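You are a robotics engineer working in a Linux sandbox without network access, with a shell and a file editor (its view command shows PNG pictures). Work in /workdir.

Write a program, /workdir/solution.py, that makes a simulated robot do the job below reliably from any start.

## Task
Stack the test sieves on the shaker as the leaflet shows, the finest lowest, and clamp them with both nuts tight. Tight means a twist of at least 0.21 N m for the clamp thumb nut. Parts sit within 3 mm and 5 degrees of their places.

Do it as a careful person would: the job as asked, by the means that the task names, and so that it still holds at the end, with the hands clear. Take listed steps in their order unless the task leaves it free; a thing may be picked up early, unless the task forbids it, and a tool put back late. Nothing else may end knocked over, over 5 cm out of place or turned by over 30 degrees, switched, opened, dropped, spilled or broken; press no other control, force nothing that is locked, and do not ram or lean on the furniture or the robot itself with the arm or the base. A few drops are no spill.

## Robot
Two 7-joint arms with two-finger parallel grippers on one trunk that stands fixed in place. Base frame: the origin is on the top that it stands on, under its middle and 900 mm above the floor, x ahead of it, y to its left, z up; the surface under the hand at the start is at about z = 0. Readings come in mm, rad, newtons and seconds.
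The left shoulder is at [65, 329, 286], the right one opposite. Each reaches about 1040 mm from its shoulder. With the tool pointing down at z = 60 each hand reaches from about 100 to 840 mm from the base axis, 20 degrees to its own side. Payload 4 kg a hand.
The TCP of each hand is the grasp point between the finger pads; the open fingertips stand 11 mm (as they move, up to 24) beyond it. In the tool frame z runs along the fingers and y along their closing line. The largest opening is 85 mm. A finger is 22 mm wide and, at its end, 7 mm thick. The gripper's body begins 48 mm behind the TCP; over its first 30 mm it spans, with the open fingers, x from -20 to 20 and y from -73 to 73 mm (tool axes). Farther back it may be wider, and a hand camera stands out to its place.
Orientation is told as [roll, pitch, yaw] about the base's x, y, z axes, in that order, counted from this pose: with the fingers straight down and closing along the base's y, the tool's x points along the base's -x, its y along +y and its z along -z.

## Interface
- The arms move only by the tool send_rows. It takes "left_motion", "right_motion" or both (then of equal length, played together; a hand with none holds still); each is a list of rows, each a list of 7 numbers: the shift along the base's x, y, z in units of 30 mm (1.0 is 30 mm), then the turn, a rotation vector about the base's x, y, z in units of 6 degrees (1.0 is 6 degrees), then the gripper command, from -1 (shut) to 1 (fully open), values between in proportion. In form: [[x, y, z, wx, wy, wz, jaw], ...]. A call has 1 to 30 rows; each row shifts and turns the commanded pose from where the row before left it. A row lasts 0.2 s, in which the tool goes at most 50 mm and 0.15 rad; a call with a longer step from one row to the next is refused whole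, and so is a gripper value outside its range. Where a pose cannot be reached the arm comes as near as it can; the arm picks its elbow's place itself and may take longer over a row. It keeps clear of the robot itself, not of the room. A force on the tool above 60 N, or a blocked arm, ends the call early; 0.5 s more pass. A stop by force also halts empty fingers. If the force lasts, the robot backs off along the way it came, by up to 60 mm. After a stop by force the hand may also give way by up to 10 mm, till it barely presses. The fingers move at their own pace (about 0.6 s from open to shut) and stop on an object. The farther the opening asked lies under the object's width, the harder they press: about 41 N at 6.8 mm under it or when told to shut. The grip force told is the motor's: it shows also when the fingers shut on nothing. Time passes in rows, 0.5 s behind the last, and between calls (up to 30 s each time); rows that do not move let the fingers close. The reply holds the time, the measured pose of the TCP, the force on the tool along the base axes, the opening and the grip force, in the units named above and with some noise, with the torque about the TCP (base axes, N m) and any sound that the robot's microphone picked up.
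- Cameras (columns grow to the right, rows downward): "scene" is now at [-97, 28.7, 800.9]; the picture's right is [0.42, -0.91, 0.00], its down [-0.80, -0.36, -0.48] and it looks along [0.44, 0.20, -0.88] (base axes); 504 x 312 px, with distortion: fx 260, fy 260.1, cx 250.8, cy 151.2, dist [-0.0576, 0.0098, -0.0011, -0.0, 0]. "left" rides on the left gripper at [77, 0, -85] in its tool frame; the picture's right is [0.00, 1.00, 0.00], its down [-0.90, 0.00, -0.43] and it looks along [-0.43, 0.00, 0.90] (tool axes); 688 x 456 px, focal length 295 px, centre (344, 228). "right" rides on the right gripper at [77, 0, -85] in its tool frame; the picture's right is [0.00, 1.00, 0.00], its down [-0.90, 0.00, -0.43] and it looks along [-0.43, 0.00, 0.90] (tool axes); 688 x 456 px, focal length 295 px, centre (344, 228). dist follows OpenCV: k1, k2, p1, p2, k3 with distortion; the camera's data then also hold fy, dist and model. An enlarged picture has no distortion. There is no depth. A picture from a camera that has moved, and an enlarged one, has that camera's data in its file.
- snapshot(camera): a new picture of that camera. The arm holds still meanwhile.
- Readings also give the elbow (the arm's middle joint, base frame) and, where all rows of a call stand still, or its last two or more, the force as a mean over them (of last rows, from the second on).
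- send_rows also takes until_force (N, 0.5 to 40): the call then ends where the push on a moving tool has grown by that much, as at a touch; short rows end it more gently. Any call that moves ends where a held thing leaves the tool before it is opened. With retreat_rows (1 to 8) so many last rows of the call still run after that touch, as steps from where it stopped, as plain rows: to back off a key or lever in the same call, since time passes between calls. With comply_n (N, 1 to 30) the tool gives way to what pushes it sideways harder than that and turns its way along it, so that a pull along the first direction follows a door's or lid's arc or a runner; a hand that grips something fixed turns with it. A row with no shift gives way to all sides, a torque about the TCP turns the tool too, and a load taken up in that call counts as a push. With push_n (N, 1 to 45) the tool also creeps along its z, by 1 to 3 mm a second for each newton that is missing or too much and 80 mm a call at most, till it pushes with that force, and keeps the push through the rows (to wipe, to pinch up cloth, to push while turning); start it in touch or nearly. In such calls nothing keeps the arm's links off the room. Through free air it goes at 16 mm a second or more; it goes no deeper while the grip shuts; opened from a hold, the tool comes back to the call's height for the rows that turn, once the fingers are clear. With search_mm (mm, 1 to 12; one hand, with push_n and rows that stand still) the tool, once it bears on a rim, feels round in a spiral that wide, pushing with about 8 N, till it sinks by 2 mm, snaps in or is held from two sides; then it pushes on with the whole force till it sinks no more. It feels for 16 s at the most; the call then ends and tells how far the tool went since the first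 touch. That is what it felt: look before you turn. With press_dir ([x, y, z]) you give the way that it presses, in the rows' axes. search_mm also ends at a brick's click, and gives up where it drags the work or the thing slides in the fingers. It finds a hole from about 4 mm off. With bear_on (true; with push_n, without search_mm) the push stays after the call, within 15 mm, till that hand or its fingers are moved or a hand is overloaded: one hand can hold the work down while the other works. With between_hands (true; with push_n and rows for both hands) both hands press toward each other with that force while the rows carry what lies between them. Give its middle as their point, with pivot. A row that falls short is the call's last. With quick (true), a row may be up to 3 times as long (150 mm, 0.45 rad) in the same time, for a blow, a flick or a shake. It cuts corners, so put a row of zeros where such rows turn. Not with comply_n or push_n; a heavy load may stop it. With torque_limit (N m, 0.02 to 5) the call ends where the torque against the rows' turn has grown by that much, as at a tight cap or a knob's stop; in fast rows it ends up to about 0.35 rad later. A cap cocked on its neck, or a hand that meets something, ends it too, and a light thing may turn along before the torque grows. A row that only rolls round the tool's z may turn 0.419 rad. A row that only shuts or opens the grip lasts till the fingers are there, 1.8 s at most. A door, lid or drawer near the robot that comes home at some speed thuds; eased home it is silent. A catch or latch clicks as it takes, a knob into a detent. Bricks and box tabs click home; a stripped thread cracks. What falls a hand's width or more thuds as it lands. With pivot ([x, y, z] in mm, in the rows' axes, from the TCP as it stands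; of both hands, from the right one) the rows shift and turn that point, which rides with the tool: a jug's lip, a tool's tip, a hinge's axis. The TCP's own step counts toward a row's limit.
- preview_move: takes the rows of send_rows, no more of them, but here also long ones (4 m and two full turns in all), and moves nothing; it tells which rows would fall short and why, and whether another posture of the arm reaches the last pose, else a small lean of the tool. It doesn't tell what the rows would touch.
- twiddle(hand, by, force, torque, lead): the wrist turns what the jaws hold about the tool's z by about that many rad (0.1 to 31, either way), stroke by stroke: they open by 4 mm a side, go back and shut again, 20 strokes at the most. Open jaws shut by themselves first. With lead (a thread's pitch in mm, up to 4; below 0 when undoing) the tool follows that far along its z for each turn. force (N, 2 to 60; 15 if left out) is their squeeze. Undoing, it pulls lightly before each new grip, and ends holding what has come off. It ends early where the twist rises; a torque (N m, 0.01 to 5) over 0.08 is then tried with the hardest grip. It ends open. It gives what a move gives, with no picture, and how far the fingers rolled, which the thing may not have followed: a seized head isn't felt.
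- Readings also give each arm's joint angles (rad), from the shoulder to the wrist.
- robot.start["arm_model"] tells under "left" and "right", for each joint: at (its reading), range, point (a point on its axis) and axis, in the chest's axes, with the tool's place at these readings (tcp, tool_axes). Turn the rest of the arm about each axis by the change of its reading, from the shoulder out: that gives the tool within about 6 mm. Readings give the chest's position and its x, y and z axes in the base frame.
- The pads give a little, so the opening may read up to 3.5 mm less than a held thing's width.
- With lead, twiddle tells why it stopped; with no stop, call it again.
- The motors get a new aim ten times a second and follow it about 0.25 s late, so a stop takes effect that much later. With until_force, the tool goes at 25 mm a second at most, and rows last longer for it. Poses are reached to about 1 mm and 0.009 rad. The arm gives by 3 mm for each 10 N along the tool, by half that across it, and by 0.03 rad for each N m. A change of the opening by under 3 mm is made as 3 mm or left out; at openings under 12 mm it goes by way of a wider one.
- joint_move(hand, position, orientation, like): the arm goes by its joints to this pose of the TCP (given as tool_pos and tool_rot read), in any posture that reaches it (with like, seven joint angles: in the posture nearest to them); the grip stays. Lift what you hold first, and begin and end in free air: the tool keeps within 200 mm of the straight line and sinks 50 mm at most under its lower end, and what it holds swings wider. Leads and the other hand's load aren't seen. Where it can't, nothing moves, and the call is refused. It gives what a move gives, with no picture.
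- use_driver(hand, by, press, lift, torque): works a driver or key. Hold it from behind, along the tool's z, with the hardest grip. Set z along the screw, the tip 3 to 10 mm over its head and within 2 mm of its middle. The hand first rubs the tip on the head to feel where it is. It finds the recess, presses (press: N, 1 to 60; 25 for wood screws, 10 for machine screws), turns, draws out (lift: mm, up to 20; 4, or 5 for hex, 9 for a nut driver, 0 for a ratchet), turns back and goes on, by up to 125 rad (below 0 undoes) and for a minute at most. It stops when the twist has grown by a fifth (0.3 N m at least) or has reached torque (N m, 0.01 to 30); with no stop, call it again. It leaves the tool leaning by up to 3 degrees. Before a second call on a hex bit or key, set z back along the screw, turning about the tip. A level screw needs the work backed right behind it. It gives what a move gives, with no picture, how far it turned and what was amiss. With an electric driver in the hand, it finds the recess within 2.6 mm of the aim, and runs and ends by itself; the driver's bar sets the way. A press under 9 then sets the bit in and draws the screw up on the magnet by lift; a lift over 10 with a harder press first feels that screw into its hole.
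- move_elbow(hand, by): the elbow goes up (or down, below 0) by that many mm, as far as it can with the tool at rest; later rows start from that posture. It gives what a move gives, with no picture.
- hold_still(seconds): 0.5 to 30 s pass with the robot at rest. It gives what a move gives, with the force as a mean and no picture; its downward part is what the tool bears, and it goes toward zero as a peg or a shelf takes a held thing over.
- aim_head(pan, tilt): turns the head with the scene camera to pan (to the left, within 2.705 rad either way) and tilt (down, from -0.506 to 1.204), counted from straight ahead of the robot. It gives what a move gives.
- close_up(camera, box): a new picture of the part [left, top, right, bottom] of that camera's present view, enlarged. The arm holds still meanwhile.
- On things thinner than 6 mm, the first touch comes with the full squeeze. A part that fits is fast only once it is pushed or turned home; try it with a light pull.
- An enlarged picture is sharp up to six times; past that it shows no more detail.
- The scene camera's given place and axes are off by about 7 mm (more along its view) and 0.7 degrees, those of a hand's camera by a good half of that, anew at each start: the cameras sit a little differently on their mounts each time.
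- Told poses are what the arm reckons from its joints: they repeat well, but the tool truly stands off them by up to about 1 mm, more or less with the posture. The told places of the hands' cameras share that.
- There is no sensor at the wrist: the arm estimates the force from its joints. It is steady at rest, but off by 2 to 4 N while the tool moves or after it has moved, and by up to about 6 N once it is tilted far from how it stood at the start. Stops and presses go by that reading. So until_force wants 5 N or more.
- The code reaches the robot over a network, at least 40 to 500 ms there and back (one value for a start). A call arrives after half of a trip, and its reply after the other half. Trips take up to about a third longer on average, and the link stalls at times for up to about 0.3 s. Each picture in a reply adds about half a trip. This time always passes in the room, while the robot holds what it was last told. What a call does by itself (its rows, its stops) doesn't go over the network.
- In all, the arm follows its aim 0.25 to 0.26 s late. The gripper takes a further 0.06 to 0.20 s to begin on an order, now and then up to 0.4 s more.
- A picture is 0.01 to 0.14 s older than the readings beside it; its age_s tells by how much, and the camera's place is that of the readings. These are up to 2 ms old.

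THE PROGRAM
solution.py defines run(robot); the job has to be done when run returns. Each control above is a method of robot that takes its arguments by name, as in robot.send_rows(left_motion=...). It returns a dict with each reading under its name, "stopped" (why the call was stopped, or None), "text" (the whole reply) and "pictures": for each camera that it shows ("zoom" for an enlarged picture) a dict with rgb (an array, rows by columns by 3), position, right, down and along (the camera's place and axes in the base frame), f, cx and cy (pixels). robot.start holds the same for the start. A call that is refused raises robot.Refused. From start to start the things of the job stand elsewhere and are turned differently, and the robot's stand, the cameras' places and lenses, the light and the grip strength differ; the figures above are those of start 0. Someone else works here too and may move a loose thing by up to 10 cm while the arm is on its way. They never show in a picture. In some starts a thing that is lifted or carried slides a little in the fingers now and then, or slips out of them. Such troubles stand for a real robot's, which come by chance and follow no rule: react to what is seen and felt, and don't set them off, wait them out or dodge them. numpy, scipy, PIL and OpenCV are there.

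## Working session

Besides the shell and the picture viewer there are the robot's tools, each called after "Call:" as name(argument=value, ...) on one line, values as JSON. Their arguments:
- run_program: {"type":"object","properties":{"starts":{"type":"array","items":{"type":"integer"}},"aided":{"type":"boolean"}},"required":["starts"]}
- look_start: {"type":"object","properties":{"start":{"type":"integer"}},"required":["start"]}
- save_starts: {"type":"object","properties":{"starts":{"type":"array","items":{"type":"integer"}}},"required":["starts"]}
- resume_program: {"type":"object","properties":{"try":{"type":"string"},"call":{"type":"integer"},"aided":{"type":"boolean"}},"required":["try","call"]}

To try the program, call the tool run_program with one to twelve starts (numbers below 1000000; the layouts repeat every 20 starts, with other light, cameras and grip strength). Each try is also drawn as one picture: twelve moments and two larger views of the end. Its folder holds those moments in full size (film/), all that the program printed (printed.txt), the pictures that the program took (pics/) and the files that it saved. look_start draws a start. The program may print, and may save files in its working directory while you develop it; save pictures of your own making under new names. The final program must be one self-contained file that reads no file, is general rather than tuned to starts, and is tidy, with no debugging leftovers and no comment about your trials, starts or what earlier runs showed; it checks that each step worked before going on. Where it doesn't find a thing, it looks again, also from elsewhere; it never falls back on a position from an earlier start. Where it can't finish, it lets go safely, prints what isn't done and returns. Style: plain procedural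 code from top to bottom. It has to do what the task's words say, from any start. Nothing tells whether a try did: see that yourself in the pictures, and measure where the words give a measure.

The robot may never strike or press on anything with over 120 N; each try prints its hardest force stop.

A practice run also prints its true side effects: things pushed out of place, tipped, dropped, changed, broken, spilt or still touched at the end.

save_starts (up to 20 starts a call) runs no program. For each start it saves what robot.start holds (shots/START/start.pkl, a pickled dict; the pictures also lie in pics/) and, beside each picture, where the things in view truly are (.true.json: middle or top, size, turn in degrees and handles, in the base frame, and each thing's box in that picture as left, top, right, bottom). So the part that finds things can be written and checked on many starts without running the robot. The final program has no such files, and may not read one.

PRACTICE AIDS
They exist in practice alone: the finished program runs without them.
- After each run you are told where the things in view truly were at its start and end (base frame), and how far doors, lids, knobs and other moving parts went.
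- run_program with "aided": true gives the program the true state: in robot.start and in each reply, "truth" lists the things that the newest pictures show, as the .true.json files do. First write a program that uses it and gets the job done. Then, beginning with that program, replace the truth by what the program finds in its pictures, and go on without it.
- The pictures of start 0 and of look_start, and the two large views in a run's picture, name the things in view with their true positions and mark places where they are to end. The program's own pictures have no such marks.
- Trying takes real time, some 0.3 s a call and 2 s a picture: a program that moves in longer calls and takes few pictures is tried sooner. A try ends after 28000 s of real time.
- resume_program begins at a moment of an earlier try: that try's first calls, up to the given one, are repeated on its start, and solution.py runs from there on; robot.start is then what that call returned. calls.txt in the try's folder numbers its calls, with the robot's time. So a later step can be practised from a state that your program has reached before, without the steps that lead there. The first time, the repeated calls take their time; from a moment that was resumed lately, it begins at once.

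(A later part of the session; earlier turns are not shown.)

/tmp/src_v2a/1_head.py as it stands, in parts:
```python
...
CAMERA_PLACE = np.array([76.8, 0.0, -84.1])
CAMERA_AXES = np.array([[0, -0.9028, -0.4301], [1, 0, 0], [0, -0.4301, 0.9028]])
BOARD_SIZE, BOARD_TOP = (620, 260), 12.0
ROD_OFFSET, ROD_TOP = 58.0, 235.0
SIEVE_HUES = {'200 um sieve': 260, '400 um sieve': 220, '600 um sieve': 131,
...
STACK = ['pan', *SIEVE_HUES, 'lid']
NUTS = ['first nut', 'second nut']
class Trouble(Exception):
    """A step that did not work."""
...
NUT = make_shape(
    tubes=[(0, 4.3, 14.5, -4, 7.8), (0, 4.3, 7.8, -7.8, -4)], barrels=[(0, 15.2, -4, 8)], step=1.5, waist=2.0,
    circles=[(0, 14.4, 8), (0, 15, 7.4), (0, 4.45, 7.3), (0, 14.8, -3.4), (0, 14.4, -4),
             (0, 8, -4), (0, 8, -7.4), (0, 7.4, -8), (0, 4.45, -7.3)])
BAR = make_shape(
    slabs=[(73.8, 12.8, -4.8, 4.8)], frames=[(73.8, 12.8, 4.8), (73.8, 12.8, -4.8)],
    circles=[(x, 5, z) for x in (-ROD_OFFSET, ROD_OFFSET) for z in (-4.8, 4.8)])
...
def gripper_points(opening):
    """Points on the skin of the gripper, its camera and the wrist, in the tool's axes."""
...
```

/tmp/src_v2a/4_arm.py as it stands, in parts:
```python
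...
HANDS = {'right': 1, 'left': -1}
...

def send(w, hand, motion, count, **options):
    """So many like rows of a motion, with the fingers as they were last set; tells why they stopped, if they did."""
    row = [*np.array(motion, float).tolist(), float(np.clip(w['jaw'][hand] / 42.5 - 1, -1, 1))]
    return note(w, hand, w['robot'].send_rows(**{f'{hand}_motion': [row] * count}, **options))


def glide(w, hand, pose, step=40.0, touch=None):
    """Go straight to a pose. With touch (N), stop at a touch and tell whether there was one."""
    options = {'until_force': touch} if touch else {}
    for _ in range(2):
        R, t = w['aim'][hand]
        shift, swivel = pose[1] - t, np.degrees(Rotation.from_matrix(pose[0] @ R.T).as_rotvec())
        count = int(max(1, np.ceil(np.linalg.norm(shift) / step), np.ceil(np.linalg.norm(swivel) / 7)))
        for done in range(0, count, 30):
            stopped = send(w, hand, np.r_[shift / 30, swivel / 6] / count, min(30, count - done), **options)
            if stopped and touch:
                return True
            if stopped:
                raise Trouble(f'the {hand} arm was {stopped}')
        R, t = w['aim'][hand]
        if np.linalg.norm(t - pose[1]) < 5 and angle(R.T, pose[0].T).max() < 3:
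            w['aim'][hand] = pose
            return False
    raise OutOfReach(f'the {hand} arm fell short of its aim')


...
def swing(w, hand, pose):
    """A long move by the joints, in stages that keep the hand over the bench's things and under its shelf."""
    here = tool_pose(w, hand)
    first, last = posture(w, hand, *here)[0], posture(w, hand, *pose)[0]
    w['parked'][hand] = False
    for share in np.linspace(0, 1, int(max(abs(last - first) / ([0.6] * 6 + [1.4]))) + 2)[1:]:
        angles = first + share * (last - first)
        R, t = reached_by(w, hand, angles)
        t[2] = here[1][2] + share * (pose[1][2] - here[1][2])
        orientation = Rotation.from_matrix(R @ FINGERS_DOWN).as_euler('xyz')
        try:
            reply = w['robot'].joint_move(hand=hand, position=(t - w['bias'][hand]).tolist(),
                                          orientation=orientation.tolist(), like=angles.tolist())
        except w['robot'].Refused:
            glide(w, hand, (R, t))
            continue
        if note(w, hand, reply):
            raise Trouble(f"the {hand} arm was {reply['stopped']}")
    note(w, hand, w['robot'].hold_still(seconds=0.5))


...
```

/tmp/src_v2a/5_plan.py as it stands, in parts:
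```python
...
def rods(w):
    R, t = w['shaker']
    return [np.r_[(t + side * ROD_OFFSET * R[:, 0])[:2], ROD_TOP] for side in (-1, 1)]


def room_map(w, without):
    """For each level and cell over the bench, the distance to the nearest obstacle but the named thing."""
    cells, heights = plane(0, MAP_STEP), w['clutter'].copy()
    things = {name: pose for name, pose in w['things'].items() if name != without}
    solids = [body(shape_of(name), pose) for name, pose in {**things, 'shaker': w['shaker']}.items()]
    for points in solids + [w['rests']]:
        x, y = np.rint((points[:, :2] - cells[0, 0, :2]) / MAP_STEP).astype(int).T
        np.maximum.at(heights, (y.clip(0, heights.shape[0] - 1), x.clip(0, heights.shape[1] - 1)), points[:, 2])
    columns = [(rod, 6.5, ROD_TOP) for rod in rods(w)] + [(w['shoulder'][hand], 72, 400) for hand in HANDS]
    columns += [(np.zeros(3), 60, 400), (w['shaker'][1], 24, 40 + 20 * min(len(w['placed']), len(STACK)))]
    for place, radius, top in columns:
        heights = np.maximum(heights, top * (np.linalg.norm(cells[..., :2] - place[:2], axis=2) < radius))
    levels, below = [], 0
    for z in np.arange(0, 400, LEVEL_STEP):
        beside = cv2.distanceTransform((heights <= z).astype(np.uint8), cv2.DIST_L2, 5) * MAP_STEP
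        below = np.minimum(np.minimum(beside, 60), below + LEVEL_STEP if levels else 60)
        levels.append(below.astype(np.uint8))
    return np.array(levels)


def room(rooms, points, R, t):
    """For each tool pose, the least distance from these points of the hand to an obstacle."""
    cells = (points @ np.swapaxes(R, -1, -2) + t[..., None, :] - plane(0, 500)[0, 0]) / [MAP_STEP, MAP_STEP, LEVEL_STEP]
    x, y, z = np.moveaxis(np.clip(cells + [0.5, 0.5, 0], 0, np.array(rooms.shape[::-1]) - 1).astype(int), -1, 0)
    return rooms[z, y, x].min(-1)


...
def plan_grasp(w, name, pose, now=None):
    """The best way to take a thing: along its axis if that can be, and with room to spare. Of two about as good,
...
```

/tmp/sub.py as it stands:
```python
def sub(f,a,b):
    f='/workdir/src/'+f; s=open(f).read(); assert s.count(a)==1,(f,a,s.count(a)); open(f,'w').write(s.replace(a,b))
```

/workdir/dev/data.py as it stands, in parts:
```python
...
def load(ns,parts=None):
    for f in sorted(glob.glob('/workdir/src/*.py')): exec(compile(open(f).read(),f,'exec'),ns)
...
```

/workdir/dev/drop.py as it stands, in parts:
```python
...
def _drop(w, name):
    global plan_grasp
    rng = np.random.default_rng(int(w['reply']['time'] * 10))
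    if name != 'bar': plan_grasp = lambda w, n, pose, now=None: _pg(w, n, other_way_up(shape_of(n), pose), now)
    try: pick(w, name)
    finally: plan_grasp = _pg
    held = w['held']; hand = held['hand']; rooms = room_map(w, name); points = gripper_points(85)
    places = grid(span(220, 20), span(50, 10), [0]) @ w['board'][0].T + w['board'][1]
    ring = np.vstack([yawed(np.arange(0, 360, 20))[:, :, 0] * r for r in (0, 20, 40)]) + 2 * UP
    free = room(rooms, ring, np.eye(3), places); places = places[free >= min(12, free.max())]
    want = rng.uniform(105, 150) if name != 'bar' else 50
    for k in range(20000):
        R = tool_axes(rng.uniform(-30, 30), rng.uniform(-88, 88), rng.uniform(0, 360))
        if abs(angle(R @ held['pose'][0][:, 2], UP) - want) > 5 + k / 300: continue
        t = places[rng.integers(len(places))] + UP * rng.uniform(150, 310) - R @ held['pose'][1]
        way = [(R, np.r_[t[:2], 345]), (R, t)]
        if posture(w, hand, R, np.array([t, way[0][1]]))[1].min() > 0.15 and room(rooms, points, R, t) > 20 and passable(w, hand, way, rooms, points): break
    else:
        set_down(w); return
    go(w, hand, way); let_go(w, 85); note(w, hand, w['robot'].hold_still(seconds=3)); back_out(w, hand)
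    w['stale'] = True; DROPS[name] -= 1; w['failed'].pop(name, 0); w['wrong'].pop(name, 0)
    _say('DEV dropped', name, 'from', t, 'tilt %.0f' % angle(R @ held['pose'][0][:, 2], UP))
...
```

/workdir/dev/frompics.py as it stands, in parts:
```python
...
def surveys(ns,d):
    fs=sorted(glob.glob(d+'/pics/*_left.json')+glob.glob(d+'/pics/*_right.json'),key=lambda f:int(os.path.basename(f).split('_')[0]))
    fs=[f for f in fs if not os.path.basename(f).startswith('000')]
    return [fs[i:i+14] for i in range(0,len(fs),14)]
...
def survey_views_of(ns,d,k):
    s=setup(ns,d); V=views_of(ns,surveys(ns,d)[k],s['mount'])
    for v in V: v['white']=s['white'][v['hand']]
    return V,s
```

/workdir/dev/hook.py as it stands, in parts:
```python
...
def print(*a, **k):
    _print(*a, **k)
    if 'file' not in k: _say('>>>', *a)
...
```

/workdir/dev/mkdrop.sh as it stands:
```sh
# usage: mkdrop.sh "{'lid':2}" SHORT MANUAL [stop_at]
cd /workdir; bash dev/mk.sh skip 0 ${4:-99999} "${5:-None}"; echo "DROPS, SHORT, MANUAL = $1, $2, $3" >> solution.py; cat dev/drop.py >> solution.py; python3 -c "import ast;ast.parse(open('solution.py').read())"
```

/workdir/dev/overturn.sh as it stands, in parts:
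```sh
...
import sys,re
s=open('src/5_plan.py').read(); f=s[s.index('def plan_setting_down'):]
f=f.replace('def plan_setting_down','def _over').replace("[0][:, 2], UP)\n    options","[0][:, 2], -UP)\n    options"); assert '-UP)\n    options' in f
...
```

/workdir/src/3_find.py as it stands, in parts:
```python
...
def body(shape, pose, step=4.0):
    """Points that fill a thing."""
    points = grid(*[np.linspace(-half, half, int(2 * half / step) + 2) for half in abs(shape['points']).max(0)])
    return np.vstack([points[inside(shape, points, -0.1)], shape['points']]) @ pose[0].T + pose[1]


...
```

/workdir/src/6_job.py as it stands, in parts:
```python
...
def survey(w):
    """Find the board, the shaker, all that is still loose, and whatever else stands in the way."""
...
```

View /workdir/runs/033_start102/film.png

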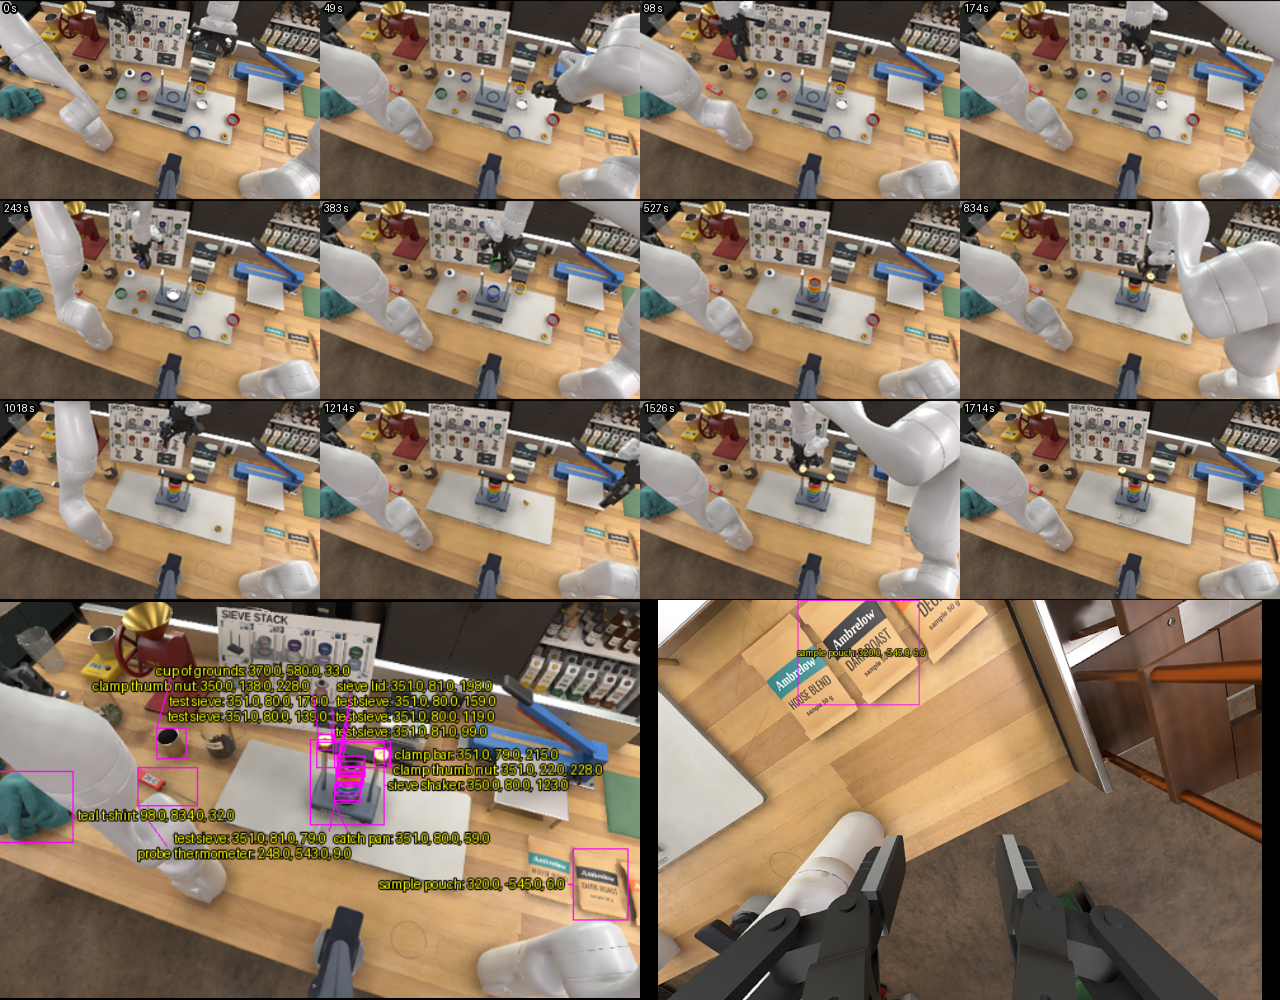

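```bash
cd /workdir; d=runs/033_start102; awk '$2>1120 && $2<1420' $d/calls.txt | awk '{printf "%s:%s:%s ", $1,$2,substr($4,1,5)}'; echo; python3 - <<'E'
import glob,json,os,numpy as np
np.set_printoptions(precision=0,suppress=True)
ns={}; exec(open('solution.py').read(),ns)
fs=sorted(glob.glob('runs/033_start102/pics/*.json'),key=lambda f:int(os.path.basename(f).split('_')[0]))
for f in fs[-58:-14]:
    j=json.load(open(f)); A=np.transpose([j['right'],j['down'],j['along']]); R=A@ns['CAMERA_AXES'].T
    print(os.path.basename(f),'tcp',np.array(j['position'])-R@ns['CAMERA_PLACE'],'z',(R[:,2]*100),'y',R[:,1]*100,{k:v for k,v in j.items() if k in('time','t')})
E
```

```text
597:1150.9:joint 598:1154.4:joint 599:1155.5:hold_ 600:1155.6:close 601:1156.5:joint 602:1157.5:hold_ 603:1160.2:send_ 604:1160.3:close 605:1164.3:send_ 606:1165.4:send_ 607:1167.8:send_ 608:1167.9:close 609:1169.5:send_ 610:1170.8:send_ 611:1172.0:send_ 612:1174.1:send_ 613:1174.2:close 614:1180.1:joint 615:1184.8:joint 616:1185.9:hold_ 617:1187.7:send_ 618:1188.7:send_ 619:1191.4:send_ 620:1192.6:send_ 621:1193.4:send_ 622:1194.5:send_ 623:1196.5:send_ 624:1197.7:send_ 625:1199.5:joint 626:1200.6:hold_ 627:1200.6:snaps 628:1203.3:joint 629:1204.4:hold_ 630:1204.4:snaps 631:1206.5:joint 632:1208.8:joint 633:1209.8:hold_ 634:1209.9:snaps 635:1214.1:joint 636:1218.2:joint 637:1222.2:joint 638:1223.3:hold_ 639:1223.4:snaps 640:1225.7:joint 641:1226.8:hold_ 642:1226.9:snaps 643:1231.0:joint 644:1232.1:hold_ 645:1232.2:snaps 646:1234.2:joint 647:1235.3:hold_ 648:1235.4:snaps 649:1236.3:send_ 650:1239.7:joint 651:1243.2:joint 652:1246.6:joint 653:1247.7:hold_ 654:1250.5:joint 655:1253.3:joint 656:1256.0:joint 657:1257.1:hold_ 658:1257.2:snaps 659:1259.6:joint 660:1260.8:hold_ 661:1260.9:snaps 662:1262.8:joint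 663:1265.1:joint 664:1266.2:hold_ 665:1266.3:snaps 666:1270.5:joint 667:1274.5:joint 668:1278.6:joint 669:1279.7:hold_ 670:1279.8:snaps 671:1282.1:joint 672:1283.2:hold_ 673:1283.3:snaps 674:1287.4:joint 675:1288.5:hold_ 676:1288.6:snaps 677:1290.6:joint 678:1291.7:hold_ 679:1291.8:snaps 680:1319.6:joint 681:1323.0:joint 682:1326.4:joint 683:1327.5:hold_ 684:1329.4:joint 685:1331.9:joint 686:1334.9:joint 687:1337.5:joint 688:1339.6:joint 689:1340.7:hold_ 690:1340.8:close 691:1341.6:joint 692:1342.7:hold_ 693:1344.4:send_ 694:1346.6:send_ 695:1351.9:joint 696:1356.5:joint 697:1357.6:hold_ 698:1357.7:close 699:1360.0:joint 700:1361.1:hold_ 701:1363.4:send_ 702:1363.5:close 703:1366.4:send_ 704:1367.4:send_ 705:1370.0:send_ 706:1370.1:close 707:1371.8:send_ 708:1373.3:send_ 709:1374.5:send_ 710:1376.8:send_ 711:1376.9:close 712:1381.3:joint 713:1384.8:joint 714:1385.9:hold_ 715:1388.8:send_ 716:1390.6:send_ 717:1393.4:send_ 718:1394.4:send_ 719:1395.2:send_ 720:1396.1:send_ 721:1398.3:send_ 722:1403.3:joint 723:1407.3:joint 724:1408.6:hold_ 725:1408.6:close 726:1410.4:joint 727:1411.5:hold_ 728:1413.1:send_ 729:1413.2:close 730:1416.5:send_ 731:1417.5:send_ 732:1419.9:send_ 
574_zoom.json tcp [ 223. -196.  150.] z [ 10.   0. -99.] y [-78. -62.  -8.] {}
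578_zoom.json tcp [ 235. -195.   41.] z [  -0.    0. -100.] y [-67. -74.  -0.] {}
590_left.json tcp [396. 246. 331.] z [-34.  -3. -94.] y [ -9. 100.  -0.] {}
593_left.json tcp [330. 106. 331.] z [ -8. -48. -88.] y [-41.  81. -41.] {}
597_left.json tcp [291. 427. 331.] z [ -0. -34. -94.] y [-100.   -0.    0.] {}
603_left.json tcp [211. 197. 341.] z [ 34.   0. -94.] y [   0. -100.   -0.] {}
607_left.json tcp [261. 106. 341.] z [ 16.  43. -89.] y [  8. -90. -42.] {}
610_left.json tcp [311. 216. 341.] z [ -0.  34. -94.] y [100.   0.  -0.] {}
613_left.json tcp [311. 186. 340.] z [ -0. -17. -99.] y [100.  -0.  -0.] {}
624_right.json tcp [ 396. -153.  330.] z [-34.   3. -94.] y [  9. 100.   0.] {}
628_right.json tcp [331. -14. 330.] z [ -8.  48. -88.] y [41. 82. 41.] {}
632_right.json tcp [ 291. -333.  330.] z [ -0.  34. -94.] y [100.   0.   0.] {}
638_right.json tcp [ 211. -104.  340.] z [ 34.  -0. -94.] y [   0. -100.    0.] {}
642_right.json tcp [261. -13. 340.] z [ 16. -42. -89.] y [ -7. -91.  41.] {}
645_right.json tcp [ 311. -124.  340.] z [ -0. -34. -94.] y [-100.   -0.    0.] {}
648_right.json tcp [311. -93. 340.] z [ -0.  17. -98.] y [-100.   -0.    0.] {}
653_zoom.json tcp [ 284. -194.  330.] z [-71.  -8. -70.] y [   8. -100.    4.] {}
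657_zoom.json tcp [ 353. -154.  116.] z [-71.  -8. -70.] y [   8. -100.    4.] {}
661_zoom.json tcp [ 278. -163.   38.] z [-77.   1. -64.] y [  -2. -100.    0.] {}
666_zoom.json tcp [ 248. -228.  330.] z [-77.   2. -64.] y [  -2. -100.   -0.] {}
680_right.json tcp [ 419. -194.  331.] z [-34.   3. -94.] y [  9. 100.  -0.] {}
683_right.json tcp [354. -55. 331.] z [ -7.  48. -88.] y [41. 82. 41.] {}
687_right.json tcp [ 314. -375.  331.] z [ -0.  34. -94.] y [100.   0.  -0.] {}
693_right.json tcp [ 234. -145.  341.] z [ 34.  -0. -94.] y [  -0. -100.    0.] {}
696_right.json tcp [284. -55. 341.] z [ 16. -42. -89.] y [ -7. -91.  41.] {}
699_right.json tcp [ 334. -164.  341.] z [  0. -34. -94.] y [-100.   -0.   -0.] {}
702_right.json tcp [ 334. -135.  341.] z [  0.  18. -98.] y [-100.    0.    0.] {}
712_left.json tcp [420. 205. 331.] z [-34.  -3. -94.] y [ -9. 100.   0.] {}
715_left.json tcp [355.  66. 331.] z [ -7. -47. -88.] y [-41.  82. -41.] {}
719_left.json tcp [314. 385. 331.] z [ -0. -34. -94.] y [-100.   -0.    0.] {}
725_left.json tcp [234. 155. 341.] z [ 34.   0. -94.] y [  -0. -100.   -0.] {}
728_left.json tcp [284.  65. 341.] z [ 16.  42. -89.] y [  8. -91. -41.] {}
731_left.json tcp [334. 176. 340.] z [  0.  35. -94.] y [100.  -0.   0.] {}
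734_left.json tcp [334. 145. 340.] z [ -0. -17. -98.] y [100.   0.  -0.] {}
745_zoom.json tcp [319. -60. 331.] z [ 48. -19. -86.] y [53. 84. 11.] {}
754_zoom.json tcp [435.  78. 330.] z [ 35. -10. -93.] y [-53. -84. -11.] {}
758_zoom.json tcp [336. -72. 147.] z [ 35. -10. -93.] y [-54. -84. -11.] {}
762_zoom.json tcp [374. -85.  43.] z [ 36.  -7. -93.] y [-53. -84. -14.] {}
767_zoom.json tcp [335. -76. 330.] z [ 36.  -7. -93.] y [-53. -84. -14.] {}
781_zoom.json tcp [253.  71. 331.] z [   0.    0. -100.] y [-50.  87.  -0.] {}
785_zoom.json tcp [253. -80. 151.] z [   0.   -0. -100.] y [-50.  87.  -0.] {}
790_zoom.json tcp [253. -74.  41.] z [  -0.    1. -100.] y [-35.  94.   0.] {}
795_zoom.json tcp [253. -75. 331.] z [   0.   -0. -100.] y [-35.  94.  -0.] {}
801_zoom.json tcp [273. 127. 295.] z [   0.   -0. -100.] y [ 15. -99.   0.] {}
```

```bash
cd /workdir; cat > /tmp/an3.py <<'E'
import sys; sys.path.insert(0,'/workdir/dev')
import numpy as np, pickle
from frompics import *
import frompics
ns={}; load(ns); globals().update({k:v for k,v in ns.items() if not k.startswith('__') and k!='surveys'})
np.set_printoptions(precision=1,suppress=True)
d='runs/033_start102'
if not os.path.exists('/tmp/w102.pkl'):
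    st=pickle.load(open('shots/2/start.pkl','rb')); chest=np.array(st['chest position'],float)
    V,s=survey_views_of(ns,d,0)
    w={'white':s['white'],'mount':s['mount'],'board':s['board'],'shoulder':{h:chest+np.array(st['arm_model'][h]['point'][0])*[1,1,0] for h in HANDS},
       'things':{},'rests':np.zeros((0,3)),'wrong':{},'failed':{},'handled':set(),'placed':[],'nuts':{},'held':None}
    ns['look_around']=lambda w:V; survey(w)
    V,s=survey_views_of(ns,d,len(frompics.surveys(ns,d))-1)
    w['placed']=[*STACK,'bar','first nut']; w['handled']=set(w['placed'])|{'second nut'}; w['nuts']={'first nut':('right',np.array([351,22,228.]))}
    survey(w); pickle.dump(w,open('/tmp/w102.pkl','wb'))
w=pickle.load(open('/tmp/w102.pkl','rb'))
print(w['things'])
for k in range(3):
    plan=plan_grasp(w,'second nut',w['things']['second nut']); R=plan['grasp'][0]
    print(plan['hand'],'z',R[:,2]*100,'y',R[:,1]*100,[t for _,t in plan['way']],plan['grasp'][1])
    P=gripper_points(85); a,b=plan['way'][0][1],plan['way'][1][1]; n=int(np.ceil(np.linalg.norm(a-b)/40))
    from scipy.spatial import cKDTree
    obs={'bar':body(BAR,(w['shaker'][0],np.array([351,80,215.])),1.5),'nut':body(NUT,(np.eye(3),np.array([351,22,228.])),1.5)}
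    for r in np.arange(0,n+.1,.5):
        W=P@R.T+a+(b-a)*r/n
        print('  row',r,{k:(round(cKDTree(o).query(W)[0].min(),1),P[cKDTree(o).query(W)[0].argmin()].round().tolist()) for k,o in obs.items()})
    w['failed'].setdefault('second nut',[]).append((plan['hand'],R))
    if k==1: break
E
python3 /tmp/an3.py
```

```text
{'second nut': (array([[ 0. , -0.5, -0.8],
       [ 0. , -0.8,  0.5],
       [-1. , -0. , -0. ]]), array([382.5, -86.3,  26.6]))}
right z [ 16.3  -8.4 -98.3] y [-53.4 -84.5  -1.7] [array([359.9, -74.5, 330. ]), array([359.9, -74.5, 152.5])] [377.9 -83.7  44.4]
  row 0.0 {'bar': (np.float64(105.5), [-11.0, -50.0, 10.0]), 'nut': (np.float64(92.9), [-11.0, -50.0, 10.0])}
  row 0.5 {'bar': (np.float64(89.1), [-11.0, -50.0, 10.0]), 'nut': (np.float64(77.5), [-11.0, -50.0, 10.0])}
  row 1.0 {'bar': (np.float64(73.3), [-11.0, -50.0, 10.0]), 'nut': (np.float64(63.4), [-11.0, -50.0, 10.0])}
  row 1.5 {'bar': (np.float64(58.6), [-11.0, -50.0, 10.0]), 'nut': (np.float64(51.5), [-11.0, -50.0, 10.0])}
  row 2.0 {'bar': (np.float64(46.2), [-11.0, -50.0, 10.0]), 'nut': (np.float64(42.5), [-11.0, -56.0, 3.0])}
  row 2.5 {'bar': (np.float64(36.8), [-11.0, -56.0, 3.0]), 'nut': (np.float64(37.8), [-11.0, -56.0, -5.0])}
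  row 3.0 {'bar': (np.float64(32.2), [-11.0, -56.0, -5.0]), 'nut': (np.float64(26.2), [-19.0, -73.0, -32.0])}
  row 3.5 {'bar': (np.float64(21.4), [-19.0, -73.0, -32.0]), 'nut': (np.float64(19.5), [-19.0, -73.0, -38.0])}
  row 4.0 {'bar': (np.float64(14.2), [-20.0, -68.0, -34.0]), 'nut': (np.float64(16.6), [-19.0, -73.0, -50.0])}
  row 4.5 {'bar': (np.float64(11.4), [-20.0, -68.0, -50.0]), 'nut': (np.float64(14.2), [-20.0, -68.0, -75.0])}
  row 5.0 {'bar': (np.float64(8.5), [-20.0, -68.0, -75.0]), 'nut': (np.float64(13.0), [-20.0, -68.0, -75.0])}
right z [ 16.3  -8.4 -98.3] y [53.4 84.5  1.7] [array([359.9, -74.5, 330. ]), array([359.9, -74.5, 152.5])] [377.9 -83.7  44.4]
  row 0.0 {'bar': (np.float64(105.5), [11.0, 50.0, 10.0]), 'nut': (np.float64(92.9), [11.0, 50.0, 10.0])}
  row 0.5 {'bar': (np.float64(89.1), [11.0, 50.0, 10.0]), 'nut': (np.float64(77.5), [11.0, 50.0, 10.0])}
  row 1.0 {'bar': (np.float64(73.3), [11.0, 50.0, 10.0]), 'nut': (np.float64(63.4), [11.0, 50.0, 10.0])}
  row 1.5 {'bar': (np.float64(58.6), [11.0, 50.0, 10.0]), 'nut': (np.float64(51.5), [11.0, 50.0, 10.0])}
  row 2.0 {'bar': (np.float64(46.2), [11.0, 50.0, 10.0]), 'nut': (np.float64(42.5), [11.0, 56.0, 3.0])}
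  row 2.5 {'bar': (np.float64(36.8), [11.0, 56.0, 3.0]), 'nut': (np.float64(37.8), [11.0, 56.0, -5.0])}
  row 3.0 {'bar': (np.float64(32.2), [11.0, 56.0, -5.0]), 'nut': (np.float64(26.2), [19.0, 73.0, -32.0])}
  row 3.5 {'bar': (np.float64(21.4), [19.0, 73.0, -32.0]), 'nut': (np.float64(19.5), [19.0, 73.0, -38.0])}
  row 4.0 {'bar': (np.float64(14.2), [20.0, 68.0, -34.0]), 'nut': (np.float64(16.6), [19.0, 73.0, -50.0])}
  row 4.5 {'bar': (np.float64(11.4), [20.0, 68.0, -50.0]), 'nut': (np.float64(14.2), [20.0, 68.0, -75.0])}
  row 5.0 {'bar': (np.float64(8.5), [20.0, 68.0, -75.0]), 'nut': (np.float64(13.0), [20.0, 68.0, -75.0])}
```

```bash
cd /workdir; cat > /tmp/an4.py <<'E'
import sys; sys.path.insert(0,'/workdir/dev')
from data import *
from scipy.spatial import cKDTree
ns={}; load(ns); globals().update({k:v for k,v in ns.items() if not k.startswith('__')})
w=pickle.load(open('/tmp/w102.pkl','rb'))
j=json.load(open('runs/033_start102/pics/745_zoom.json')); R=np.transpose([j['right'],j['down'],j['along']])@CAMERA_AXES.T; a=np.array(j['position'])-R@CAMERA_PLACE
P=gripper_points(85); rooms=room_map(w,'second nut')
obs={'bar':body(BAR,(w['shaker'][0],np.array([351,80,215.])),1.5),'nut':body(NUT,(np.eye(3),np.array([351,22,228.])),1.5)}
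for z in range(330,120,-20):
    t=np.r_[a[:2],z]; W=P@R.T+t
    print(z,'room',room(rooms,P,R,t),{k:(float(round(cKDTree(o).query(W)[0].min(),1)),P[cKDTree(o).query(W)[0].argmin()].round().tolist()) for k,o in obs.items()})
E
python3 /tmp/an4.py; d=runs/033_start104; cat $d/printed.txt
```

```text
330 room 60 {'bar': (103.3, [11.0, 50.0, 10.0]), 'nut': (88.1, [11.0, 50.0, 10.0])}
310 room 60 {'bar': (83.8, [11.0, 50.0, 10.0]), 'nut': (69.0, [11.0, 50.0, 10.0])}
290 room 60 {'bar': (64.6, [11.0, 50.0, 10.0]), 'nut': (50.6, [11.0, 50.0, 10.0])}
270 room 58 {'bar': (46.2, [11.0, 50.0, 10.0]), 'nut': (34.2, [11.0, 50.0, 10.0])}
250 room 38 {'bar': (29.8, [11.0, 50.0, 10.0]), 'nut': (20.2, [11.0, 56.0, 3.0])}
230 room 25 {'bar': (16.2, [11.0, 56.0, 3.0]), 'nut': (15.9, [11.0, 56.0, -5.0])}
210 room 15 {'bar': (11.7, [11.0, 56.0, -13.0]), 'nut': (5.4, [11.0, 73.0, -32.0])}
190 room 9 {'bar': (3.2, [4.0, 73.0, -32.0]), 'nut': (3.0, [4.0, 73.0, -32.0])}
170 room 9 {'bar': (0.6, [-4.0, 73.0, -44.0]), 'nut': (5.1, [-11.0, 73.0, -50.0])}
150 room 9 {'bar': (4.1, [-11.0, 73.0, -50.0]), 'nut': (12.2, [-20.0, 68.0, -67.0])}
130 room 9 {'bar': (7.8, [-20.0, 68.0, -75.0]), 'nut': (18.5, [-20.0, 68.0, -75.0])}
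Trouble: the pan has been moved
Trouble: the first nut slipped out of the fingers
While backing off: the right arm was stopped in row 1 (right hand): the held thing left the tool; the commanded pose is now the measured one
The sieves are stacked and both nuts are tight.
```

```bash
cd /workdir; cat > /tmp/e2.py <<'E'
import sys; sys.path.insert(0,'/tmp')
from sub import sub
sub('1_head.py','ROD_OFFSET, ROD_TOP = 58.0, 235.0','ROD_OFFSET, ROD_TOP, BAR_TOP = 58.0, 235.0, 220.0')
sub('5_plan.py','''    columns += [(np.zeros(3), 60, 400), (w['shaker'][1], 24, 40 + 20 * min(len(w['placed']), len(STACK)))]
''','''    columns += [(np.zeros(3), 60, 400), (w['shaker'][1], 30, 40 + 20 * min(len(w['placed']), len(STACK)))]
    if 'bar' in w['placed']:
        columns += [(rod, 23, BAR_TOP) for rod in rods(w)] + [(place, 18, ROD_TOP) for _, place in w['nuts'].values()]
''')
sub('4_arm.py','''            if stopped:
                raise Trouble(f'the {hand} arm was {stopped}')
''','''            if stopped:
                raise halted(w, hand)
''')
sub('4_arm.py','''            raise Trouble(f"the {hand} arm was {reply['stopped']}")
''','''            raise halted(w, hand)
''')
sub('4_arm.py','''def send(w, hand''','''def halted(w, hand):
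    """The trouble with a move that was cut short: something may have been shifted, so all has to be seen anew."""
    w['stale'] = True
    return Trouble(f"the {hand} arm was {w['reply']['stopped']}")


def send(w, hand''')
E
python3 /tmp/e2.py; python3 /tmp/an4.py | cut -c1-40; python3 /tmp/an3.py | grep -v "row [0-2]" | cut -c1-170
python3 - <<'E'
s=open('/workdir/dev/drop.py').read()
s=s.replace("    want = rng","    if name in NUTS: places = places[np.argsort(np.linalg.norm(places - w['shaker'][1], axis=1))[:60]]\n    want = rng")
open('/workdir/dev/drop.py','w').write(s)
E
bash dev/mkdrop.sh "{'bar':2,'first nut':1,'second nut':1}" False 0
```

```text
330 room 60 {'bar': (103.3, [11.0, 50.0,
310 room 60 {'bar': (83.8, [11.0, 50.0, 
290 room 60 {'bar': (64.6, [11.0, 50.0, 
270 room 46 {'bar': (46.2, [11.0, 50.0, 
250 room 26 {'bar': (29.8, [11.0, 50.0, 
230 room 13 {'bar': (16.2, [11.0, 56.0, 
210 room 4 {'bar': (11.7, [11.0, 56.0, -
190 room 0 {'bar': (3.2, [4.0, 73.0, -32
170 room 0 {'bar': (0.6, [-4.0, 73.0, -4
150 room 0 {'bar': (4.1, [-11.0, 73.0, -
130 room 0 {'bar': (7.8, [-20.0, 68.0, -
{'second nut': (array([[ 0. , -0.5, -0.8],
       [ 0. , -0.8,  0.5],
       [-1. , -0. , -0. ]]), array([382.5, -86.3,  26.6]))}
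right z [   1.7    0.9 -100. ] y [-53.4 -84.5  -1.7] [array([378.7, -86.4, 330. ]), array([378.7, -86.4, 154.7])] [380.5 -85.4  44.7]
  row 3.0 {'bar': (np.float64(52.8), [-11.0, -56.0, 3.0]), 'nut': (np.float64(52.1), [-19.0, -73.0, -32.0])}
  row 3.5 {'bar': (np.float64(47.2), [-19.0, -73.0, -32.0]), 'nut': (np.float64(47.3), [-20.0, -68.0, -34.0])}
  row 4.0 {'bar': (np.float64(42.0), [-20.0, -68.0, -34.0]), 'nut': (np.float64(46.8), [-20.0, -68.0, -42.0])}
  row 4.5 {'bar': (np.float64(41.7), [-20.0, -68.0, -42.0]), 'nut': (np.float64(46.8), [-20.0, -68.0, -59.0])}
  row 5.0 {'bar': (np.float64(41.5), [-20.0, -68.0, -59.0]), 'nut': (np.float64(46.8), [-20.0, -68.0, -75.0])}
left z [ 27.2   8.9 -95.8] y [51.9 82.5 22.4] [array([346. , -96.6, 330. ]), array([346. , -96.6, 149.3])] [375.9 -86.8  43.9]
  row 3.0 {'bar': (np.float64(50.8), [11.0, 56.0, 3.0]), 'nut': (np.float64(46.9), [19.0, 73.0, -32.0])}
  row 3.5 {'bar': (np.float64(44.1), [19.0, 73.0, -32.0]), 'nut': (np.float64(38.2), [19.0, 73.0, -32.0])}
  row 4.0 {'bar': (np.float64(36.0), [19.0, 73.0, -32.0]), 'nut': (np.float64(36.7), [19.0, 73.0, -38.0])}
  row 4.5 {'bar': (np.float64(34.9), [19.0, 73.0, -32.0]), 'nut': (np.float64(37.3), [19.0, 73.0, -44.0])}
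  row 5.0 {'bar': (np.float64(36.4), [19.0, 73.0, -44.0]), 'nut': (np.float64(40.3), [19.0, 73.0, -50.0])}
1658 solution.py
```

Call:
run_program(starts=[622,625,628,631], aided=true)

```text
start 622: the program ran to its end; ended at 2079 s after 970 calls; force stops 0; side effects: sieve nut2 was dropped, not set down; sieve nut1 was dropped, not set down; sieve bar was dropped, not set down; picture: runs/034_start622/film.png
truly, at the start (base frame, mm): sieve shaker middle [350.0, 80.0, 123.0], turned -90.0 degrees; catch pan middle [363.0, -66.0, 25.0], turned -75.0 degrees; test sieve middle [439.0, 252.0, 25.0], turned -55.0 degrees; test sieve middle [211.0, -57.0, 25.0], turned 17.0 degrees; test sieve middle [303.0, 340.0, 25.0], turned 97.0 degrees; test sieve middle [452.0, -39.0, 25.0], turned 32.0 degrees; test sieve middle [323.0, 230.0, 25.0], turned -10.0 degrees; test sieve middle [327.0, -223.0, 25.0], turned -167.0 degrees; sieve lid middle [440.0, 349.0, 24.0], turned -108.0 degrees; clamp bar middle [250.0, 80.0, 25.0], turned -90.0 degrees; clamp thumb nut middle [235.0, 238.0, 20.0], turned -32.0 degrees; clamp thumb nut middle [235.0, -195.0, 20.0], turned -90.0 degrees; print key middle [593.0, -60.0, 79.0], slid to -0.0 (shut 0.0, open 3.0); sieve stack leaflet middle [637.0, 309.0, 133.0], turned -83.0 degrees; roasted bean jar middle [410.0, 450.0, 50.0], turned -90.0 degrees; label printer cover middle [661.0, -20.0, 91.0], turned to -0.0 degrees (shut 0.0, open 95.0)
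truly, at the end (base frame, mm): sieve shaker middle [350.0, 80.0, 123.0], turned -90.0 degrees; catch pan middle [350.0, 80.0, 59.0], turned 27.0 degrees; test sieve middle [350.0, 80.0, 79.0], turned 40.0 degrees; test sieve middle [351.0, 79.0, 99.0], turned -172.0 degrees; test sieve middle [350.0, 80.0, 119.0], turned 47.0 degrees; test sieve middle [350.0, 81.0, 139.0], turned -107.0 degrees; test sieve middle [350.0, 80.0, 159.0], turned -60.0 degrees; test sieve middle [350.0, 80.0, 179.0], turned -94.0 degrees; sieve lid middle [350.0, 80.0, 198.0], turned 101.0 degrees; clamp bar middle [351.0, 80.0, 216.0], turned 90.0 degrees; clamp thumb nut middle [350.0, 22.0, 235.0], turned 18.0 degrees; clamp thumb nut middle [350.0, 138.0, 235.0], turned -46.0 degrees; probe thermometer middle [249.0, 543.0, 9.0], turned -100.0 degrees; sample pouch middle [320.0, -545.0, 6.0]; teal t-shirt middle [98.0, 834.0, 32.0], its own corners (two of the hem, then the upper outer ends) [[19.0, 829.0, 1.0], [91.0, 839.0, 1.0], [148.0, 736.0, 1.0], [43.0, 911.0, 1.0]], the middle of its top edge [182.0, 812.0, 5.0], 20% lying open; cup of grounds middle [370.0, 580.0, 33.0], turned -90.0 degrees
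truly, parts that move: print key slides from 0 (shut) to 3 (open) mm: -0 at the start, -0 to -0 on the way, -0 at the end; label printer cover turns from 0 (shut) to 95 (open) degrees: -0 at the start, -0 to -0 on the way, -0 at the end; sealer jaw turns from -24 (shut) to 0 (open) degrees: -24 at the start, -24 to -24 on the way, -24 at the end; grinder crank turns from 0 (shut) to 360 (open) degrees: -0 at the start, -0 to -0 on the way, -0 at the end; sealer timer dial turns from 0 (shut) to 100 (open) degrees: 0 at the start, 0 to 0 on the way, 0 at the end
The sieves are stacked and both nuts are tight.

start 625: the program ran to its end; ended at 5691 s after 2453 calls; force stops 0; side effects: none; picture: runs/034_start625/film.png
truly, at the start (base frame, mm): sieve shaker middle [314.0, 44.0, 123.0], turned 73.0 degrees; catch pan middle [387.0, -152.0, 25.0], turned -115.0 degrees; test sieve middle [365.0, 180.0, 25.0], turned -90.0 degrees; test sieve middle [271.0, -162.0, 25.0], turned 134.0 degrees; test sieve middle [174.0, 307.0, 25.0], turned 127.0 degrees; test sieve middle [147.0, -168.0, 22.0], turned 119.0 degrees; test sieve middle [258.0, 188.0, 25.0], turned 62.0 degrees; test sieve middle [266.0, -266.0, 25.0], turned -167.0 degrees; sieve lid middle [359.0, 255.0, 24.0], turned 171.0 degrees; clamp bar middle [200.0, 30.0, 25.0], turned -90.0 degrees; clamp thumb nut middle [127.0, 210.0, 8.0], turned 5.0 degrees; clamp thumb nut middle [156.0, -317.0, 8.0], turned 108.0 degrees; sieve stack leaflet middle [549.0, 261.0, 133.0], turned -93.0 degrees; print key middle [543.0, -110.0, 79.0], slid to -0.0 (shut 0.0, open 3.0); label printer cover middle [611.0, -70.0, 91.0], turned to -0.0 degrees (shut 0.0, open 95.0); roasted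 bean jar middle [360.0, 400.0, 50.0], turned -90.0 degrees
truly, at the end (base frame, mm): sieve shaker middle [315.0, 43.0, 123.0], turned 73.0 degrees; catch pan middle [315.0, 43.0, 59.0], turned 81.0 degrees; test sieve middle [315.0, 43.0, 79.0], turned 155.0 degrees; test sieve middle [315.0, 43.0, 99.0], turned 178.0 degrees; test sieve middle [315.0, 43.0, 119.0], turned -135.0 degrees; test sieve middle [316.0, 44.0, 139.0], turned 108.0 degrees; test sieve middle [316.0, 44.0, 159.0], turned 40.0 degrees; test sieve middle [316.0, 43.0, 179.0], turned 5.0 degrees; sieve lid middle [316.0, 43.0, 198.0], turned 39.0 degrees; clamp bar middle [329.0, -250.0, 25.0], turned 106.0 degrees; clamp thumb nut middle [127.0, 210.0, 8.0], turned 5.0 degrees; clamp thumb nut middle [156.0, -317.0, 8.0], turned 108.0 degrees; probe thermometer middle [199.0, 493.0, 9.0], turned -100.0 degrees; sample pouch middle [270.0, -595.0, 6.0]; cup of grounds middle [320.0, 530.0, 33.0], turned -90.0 degrees; teal t-shirt middle [48.0, 784.0, 32.0], its own corners (two of the hem, then the upper outer ends) [[-31.0, 779.0, 1.0], [41.0, 789.0, 1.0], [97.0, 686.0, 1.0], [-7.0, 861.0, 1.0]], the middle of its top edge [132.0, 762.0, 5.0], 20% lying open
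truly, parts that move: print key slides from 0 (shut) to 3 (open) mm: -0 at the start, -0 to -0 on the way, -0 at the end; label printer cover turns from 0 (shut) to 95 (open) degrees: -0 at the start, -0 to -0 on the way, -0 at the end; grinder crank turns from 0 (shut) to 360 (open) degrees: -0 at the start, -0 to -0 on the way, -0 at the end; sealer jaw turns from -24 (shut) to 0 (open) degrees: -24 at the start, -24 to -24 on the way, -24 at the end; sealer timer dial turns from 0 (shut) to 100 (open) degrees: 0 at the start, 0 to 0 on the way, 0 at the end
Trouble: the 600 um sieve has been moved
Trouble: there is no room to take the bar
Trouble: the bar is not to be seen
Trouble: there is no room to take the bar
Trouble: the bar is not to be seen
Trouble: the bar is not where it was seen
Trouble: the bar is not to be seen
Trouble: there is no room to take the bar
Trouble: the bar is not where it was seen
Trouble: the bar is not to be seen
Trouble: the bar is not to be seen
Trouble: there is no room to take the bar
Trouble: the bar is not to be seen
Trouble: the bar is not where it was seen
Trouble: there is no room to take the bar
Trouble: the bar is not to be seen
Trouble: there is no room to take the bar
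Trouble: the bar is not where it was seen
Trouble: the bar is not where it was seen
Trouble: the bar is not to be seen
Trouble: the bar is not to be seen
Trouble: the bar is not where it was seen
Trouble: the bar is not to be seen
Trouble: the bar is not to be seen
Trouble: the bar is not to be seen
Trouble: the bar is not to be seen
Trouble: there is no room to take the bar
Trouble: there is no room to take the bar
Trouble: the bar is not to be seen
Not done: the bar is not in its place.
Not done: the first nut is not in its place.
Not done: the second nut is not in its place.
Not done: the first nut is not known to be tight.
Not done: the second nut is not known to be tight.

start 628: the program ran to its end; ended at 1762 s after 983 calls; force stops 0; side effects: sieve nut1 was dropped, not set down; sieve bar was dropped, not set down; picture: runs/034_start628/film.png
truly, at the start (base frame, mm): sieve shaker middle [335.0, -2.0, 123.0], turned -87.0 degrees; catch pan middle [216.0, -150.0, 25.0], turned -11.0 degrees; test sieve middle [430.0, 138.0, 25.0], turned -66.0 degrees; test sieve middle [439.0, -44.0, 25.0], turned 76.0 degrees; test sieve middle [274.0, 294.0, 25.0], turned 144.0 degrees; test sieve middle [449.0, -174.0, 25.0], turned -83.0 degrees; test sieve middle [430.0, 35.0, 25.0], turned 1.0 degrees; test sieve middle [276.0, -255.0, 25.0], turned 160.0 degrees; sieve lid middle [374.0, 258.0, 24.0], turned -98.0 degrees; clamp bar middle [235.0, -7.0, 25.0], turned -87.0 degrees; clamp thumb nut middle [238.0, 147.0, 20.0], turned -96.0 degrees; clamp thumb nut middle [186.0, -343.0, 8.0], turned 31.0 degrees; sealer jaw middle [640.0, -401.0, 160.0], turned to -24.0 degrees (shut -24.0, open 0.0); print key middle [593.0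, -110.0, 79.0], slid to -0.0 (shut 0.0, open 3.0); label printer cover middle [661.0, -70.0, 91.0], turned to -0.0 degrees (shut 0.0, open 95.0); sieve stack leaflet middle [611.0, 261.0, 133.0], turned -92.0 degrees
truly, at the end (base frame, mm): sieve shaker middle [335.0, -2.0, 123.0], turned -87.0 degrees; catch pan middle [335.0, -2.0, 59.0], turned -65.0 degrees; test sieve middle [335.0, -2.0, 79.0], turned 119.0 degrees; test sieve middle [335.0, -2.0, 99.0], turned -104.0 degrees; test sieve middle [335.0, -2.0, 119.0], turned 133.0 degrees; test sieve middle [335.0, -2.0, 139.0], turned 169.0 degrees; test sieve middle [335.0, -2.0, 159.0], turned 142.0 degrees; test sieve middle [334.0, -3.0, 179.0], turned -159.0 degrees; sieve lid middle [334.0, -2.0, 198.0], turned -67.0 degrees; clamp bar middle [334.0, -3.0, 216.0], turned -87.0 degrees; clamp thumb nut middle [337.0, -60.0, 235.0], turned -20.0 degrees; clamp thumb nut middle [332.0, 56.0, 235.0], turned 15.0 degrees; probe thermometer middle [249.0, 493.0, 9.0], turned -100.0 degrees; teal t-shirt middle [98.0, 784.0, 32.0], its own corners (two of the hem, then the upper outer ends) [[19.0, 779.0, 1.0], [91.0, 789.0, 1.0], [147.0, 686.0, 1.0], [43.0, 861.0, 1.0]], the middle of its top edge [182.0, 762.0, 5.0], 20% lying open; bench brush middle [250.0, 720.0, 7.0], turned -82.0 degrees; sample pouch middle [320.0, -595.0, 6.0]
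truly, parts that move: sealer jaw turns from -24 (shut) to 0 (open) degrees: -24 at the start, -24 to -24 on the way, -24 at the end; print key slides from 0 (shut) to 3 (open) mm: -0 at the start, -0 to -0 on the way, -0 at the end; label printer cover turns from 0 (shut) to 95 (open) degrees: -0 at the start, -0 to -0 on the way, -0 at the end; grinder crank turns from 0 (shut) to 360 (open) degrees: -0 at the start, -0 to -0 on the way, -0 at the end; sealer timer dial turns from 0 (shut) to 100 (open) degrees: 0 at the start, 0 to 0 on the way, 0 at the end
The sieves are stacked and both nuts are tight.

start 631: the program ran to its end; ended at 1652 s after 877 calls; force stops 0; side effects: sieve nut1 was dropped, not set down; sieve bar was dropped, not set down; picture: runs/034_start631/film.png
truly, at the start (base frame, mm): sieve shaker middle [343.0, -20.0, 123.0], turned -88.0 degrees; catch pan middle [370.0, -296.0, 25.0], turned 47.0 degrees; test sieve middle [422.0, 117.0, 25.0], turned -147.0 degrees; test sieve middle [229.0, -179.0, 25.0], turned 38.0 degrees; test sieve middle [215.0, 215.0, 25.0], turned -135.0 degrees; test sieve middle [458.0, -70.0, 25.0], turned 5.0 degrees; test sieve middle [448.0, 14.0, 25.0], turned 44.0 degrees; test sieve middle [275.0, -300.0, 25.0], turned 102.0 degrees; sieve lid middle [333.0, 209.0, 24.0], turned -80.0 degrees; clamp bar middle [243.0, -23.0, 25.0], turned -88.0 degrees; clamp thumb nut middle [242.0, 109.0, 20.0], turned -121.0 degrees; clamp thumb nut middle [193.0, -295.0, 15.0], turned -90.0 degrees; sealer jaw middle [640.0, -451.0, 160.0], turned to -24.0 degrees (shut -24.0, open 0.0); print key middle [593.0, -160.0, 79.0], slid to -0.0 (shut 0.0, open 3.0); label printer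 cover middle [661.0, -120.0, 91.0], turned to -0.0 degrees (shut 0.0, open 95.0); label printer middle [610.0, -120.0, 51.0], turned -90.0 degrees
truly, at the end (base frame, mm): sieve shaker middle [343.0, -20.0, 123.0], turned -88.0 degrees; catch pan middle [343.0, -20.0, 59.0], turned -167.0 degrees; test sieve middle [343.0, -21.0, 79.0], turned 152.0 degrees; test sieve middle [343.0, -20.0, 99.0], turned 99.0 degrees; test sieve middle [343.0, -21.0, 119.0], turned -49.0 degrees; test sieve middle [343.0, -20.0, 139.0], turned -175.0 degrees; test sieve middle [343.0, -20.0, 159.0], turned -165.0 degrees; test sieve middle [343.0, -21.0, 179.0], turned 32.0 degrees; sieve lid middle [343.0, -21.0, 198.0], turned 11.0 degrees; clamp bar middle [343.0, -21.0, 216.0], turned 92.0 degrees; clamp thumb nut middle [345.0, -78.0, 235.0], turned -130.0 degrees; clamp thumb nut middle [341.0, 38.0, 235.0], turned -26.0 degrees; teal t-shirt middle [98.0, 734.0, 32.0], its own corners (two of the hem, then the upper outer ends) [[19.0, 729.0, 1.0], [91.0, 739.0, 1.0], [147.0, 636.0, 1.0], [43.0, 811.0, 1.0]], the middle of its top edge [182.0, 712.0, 5.0], 20% lying open; bench brush middle [250.0, 670.0, 7.0], turned -82.0 degrees; probe thermometer middle [249.0, 443.0, 9.0], turned -100.0 degrees; sample pouch middle [320.0, -645.0, 6.0]
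truly, parts that move: sealer jaw turns from -24 (shut) to 0 (open) degrees: -24 at the start, -24 to -24 on the way, -24 at the end; print key slides from 0 (shut) to 3 (open) mm: -0 at the start, -0 to -0 on the way, -0 at the end; label printer cover turns from 0 (shut) to 95 (open) degrees: -0 at the start, -0 to -0 on the way, -0 at the end; grinder crank turns from 0 (shut) to 360 (open) degrees: -0 at the start, -0 to -0 on the way, -0 at the end
Trouble: the second nut lies the other way up
The sieves are stacked and both nuts are tight.
```

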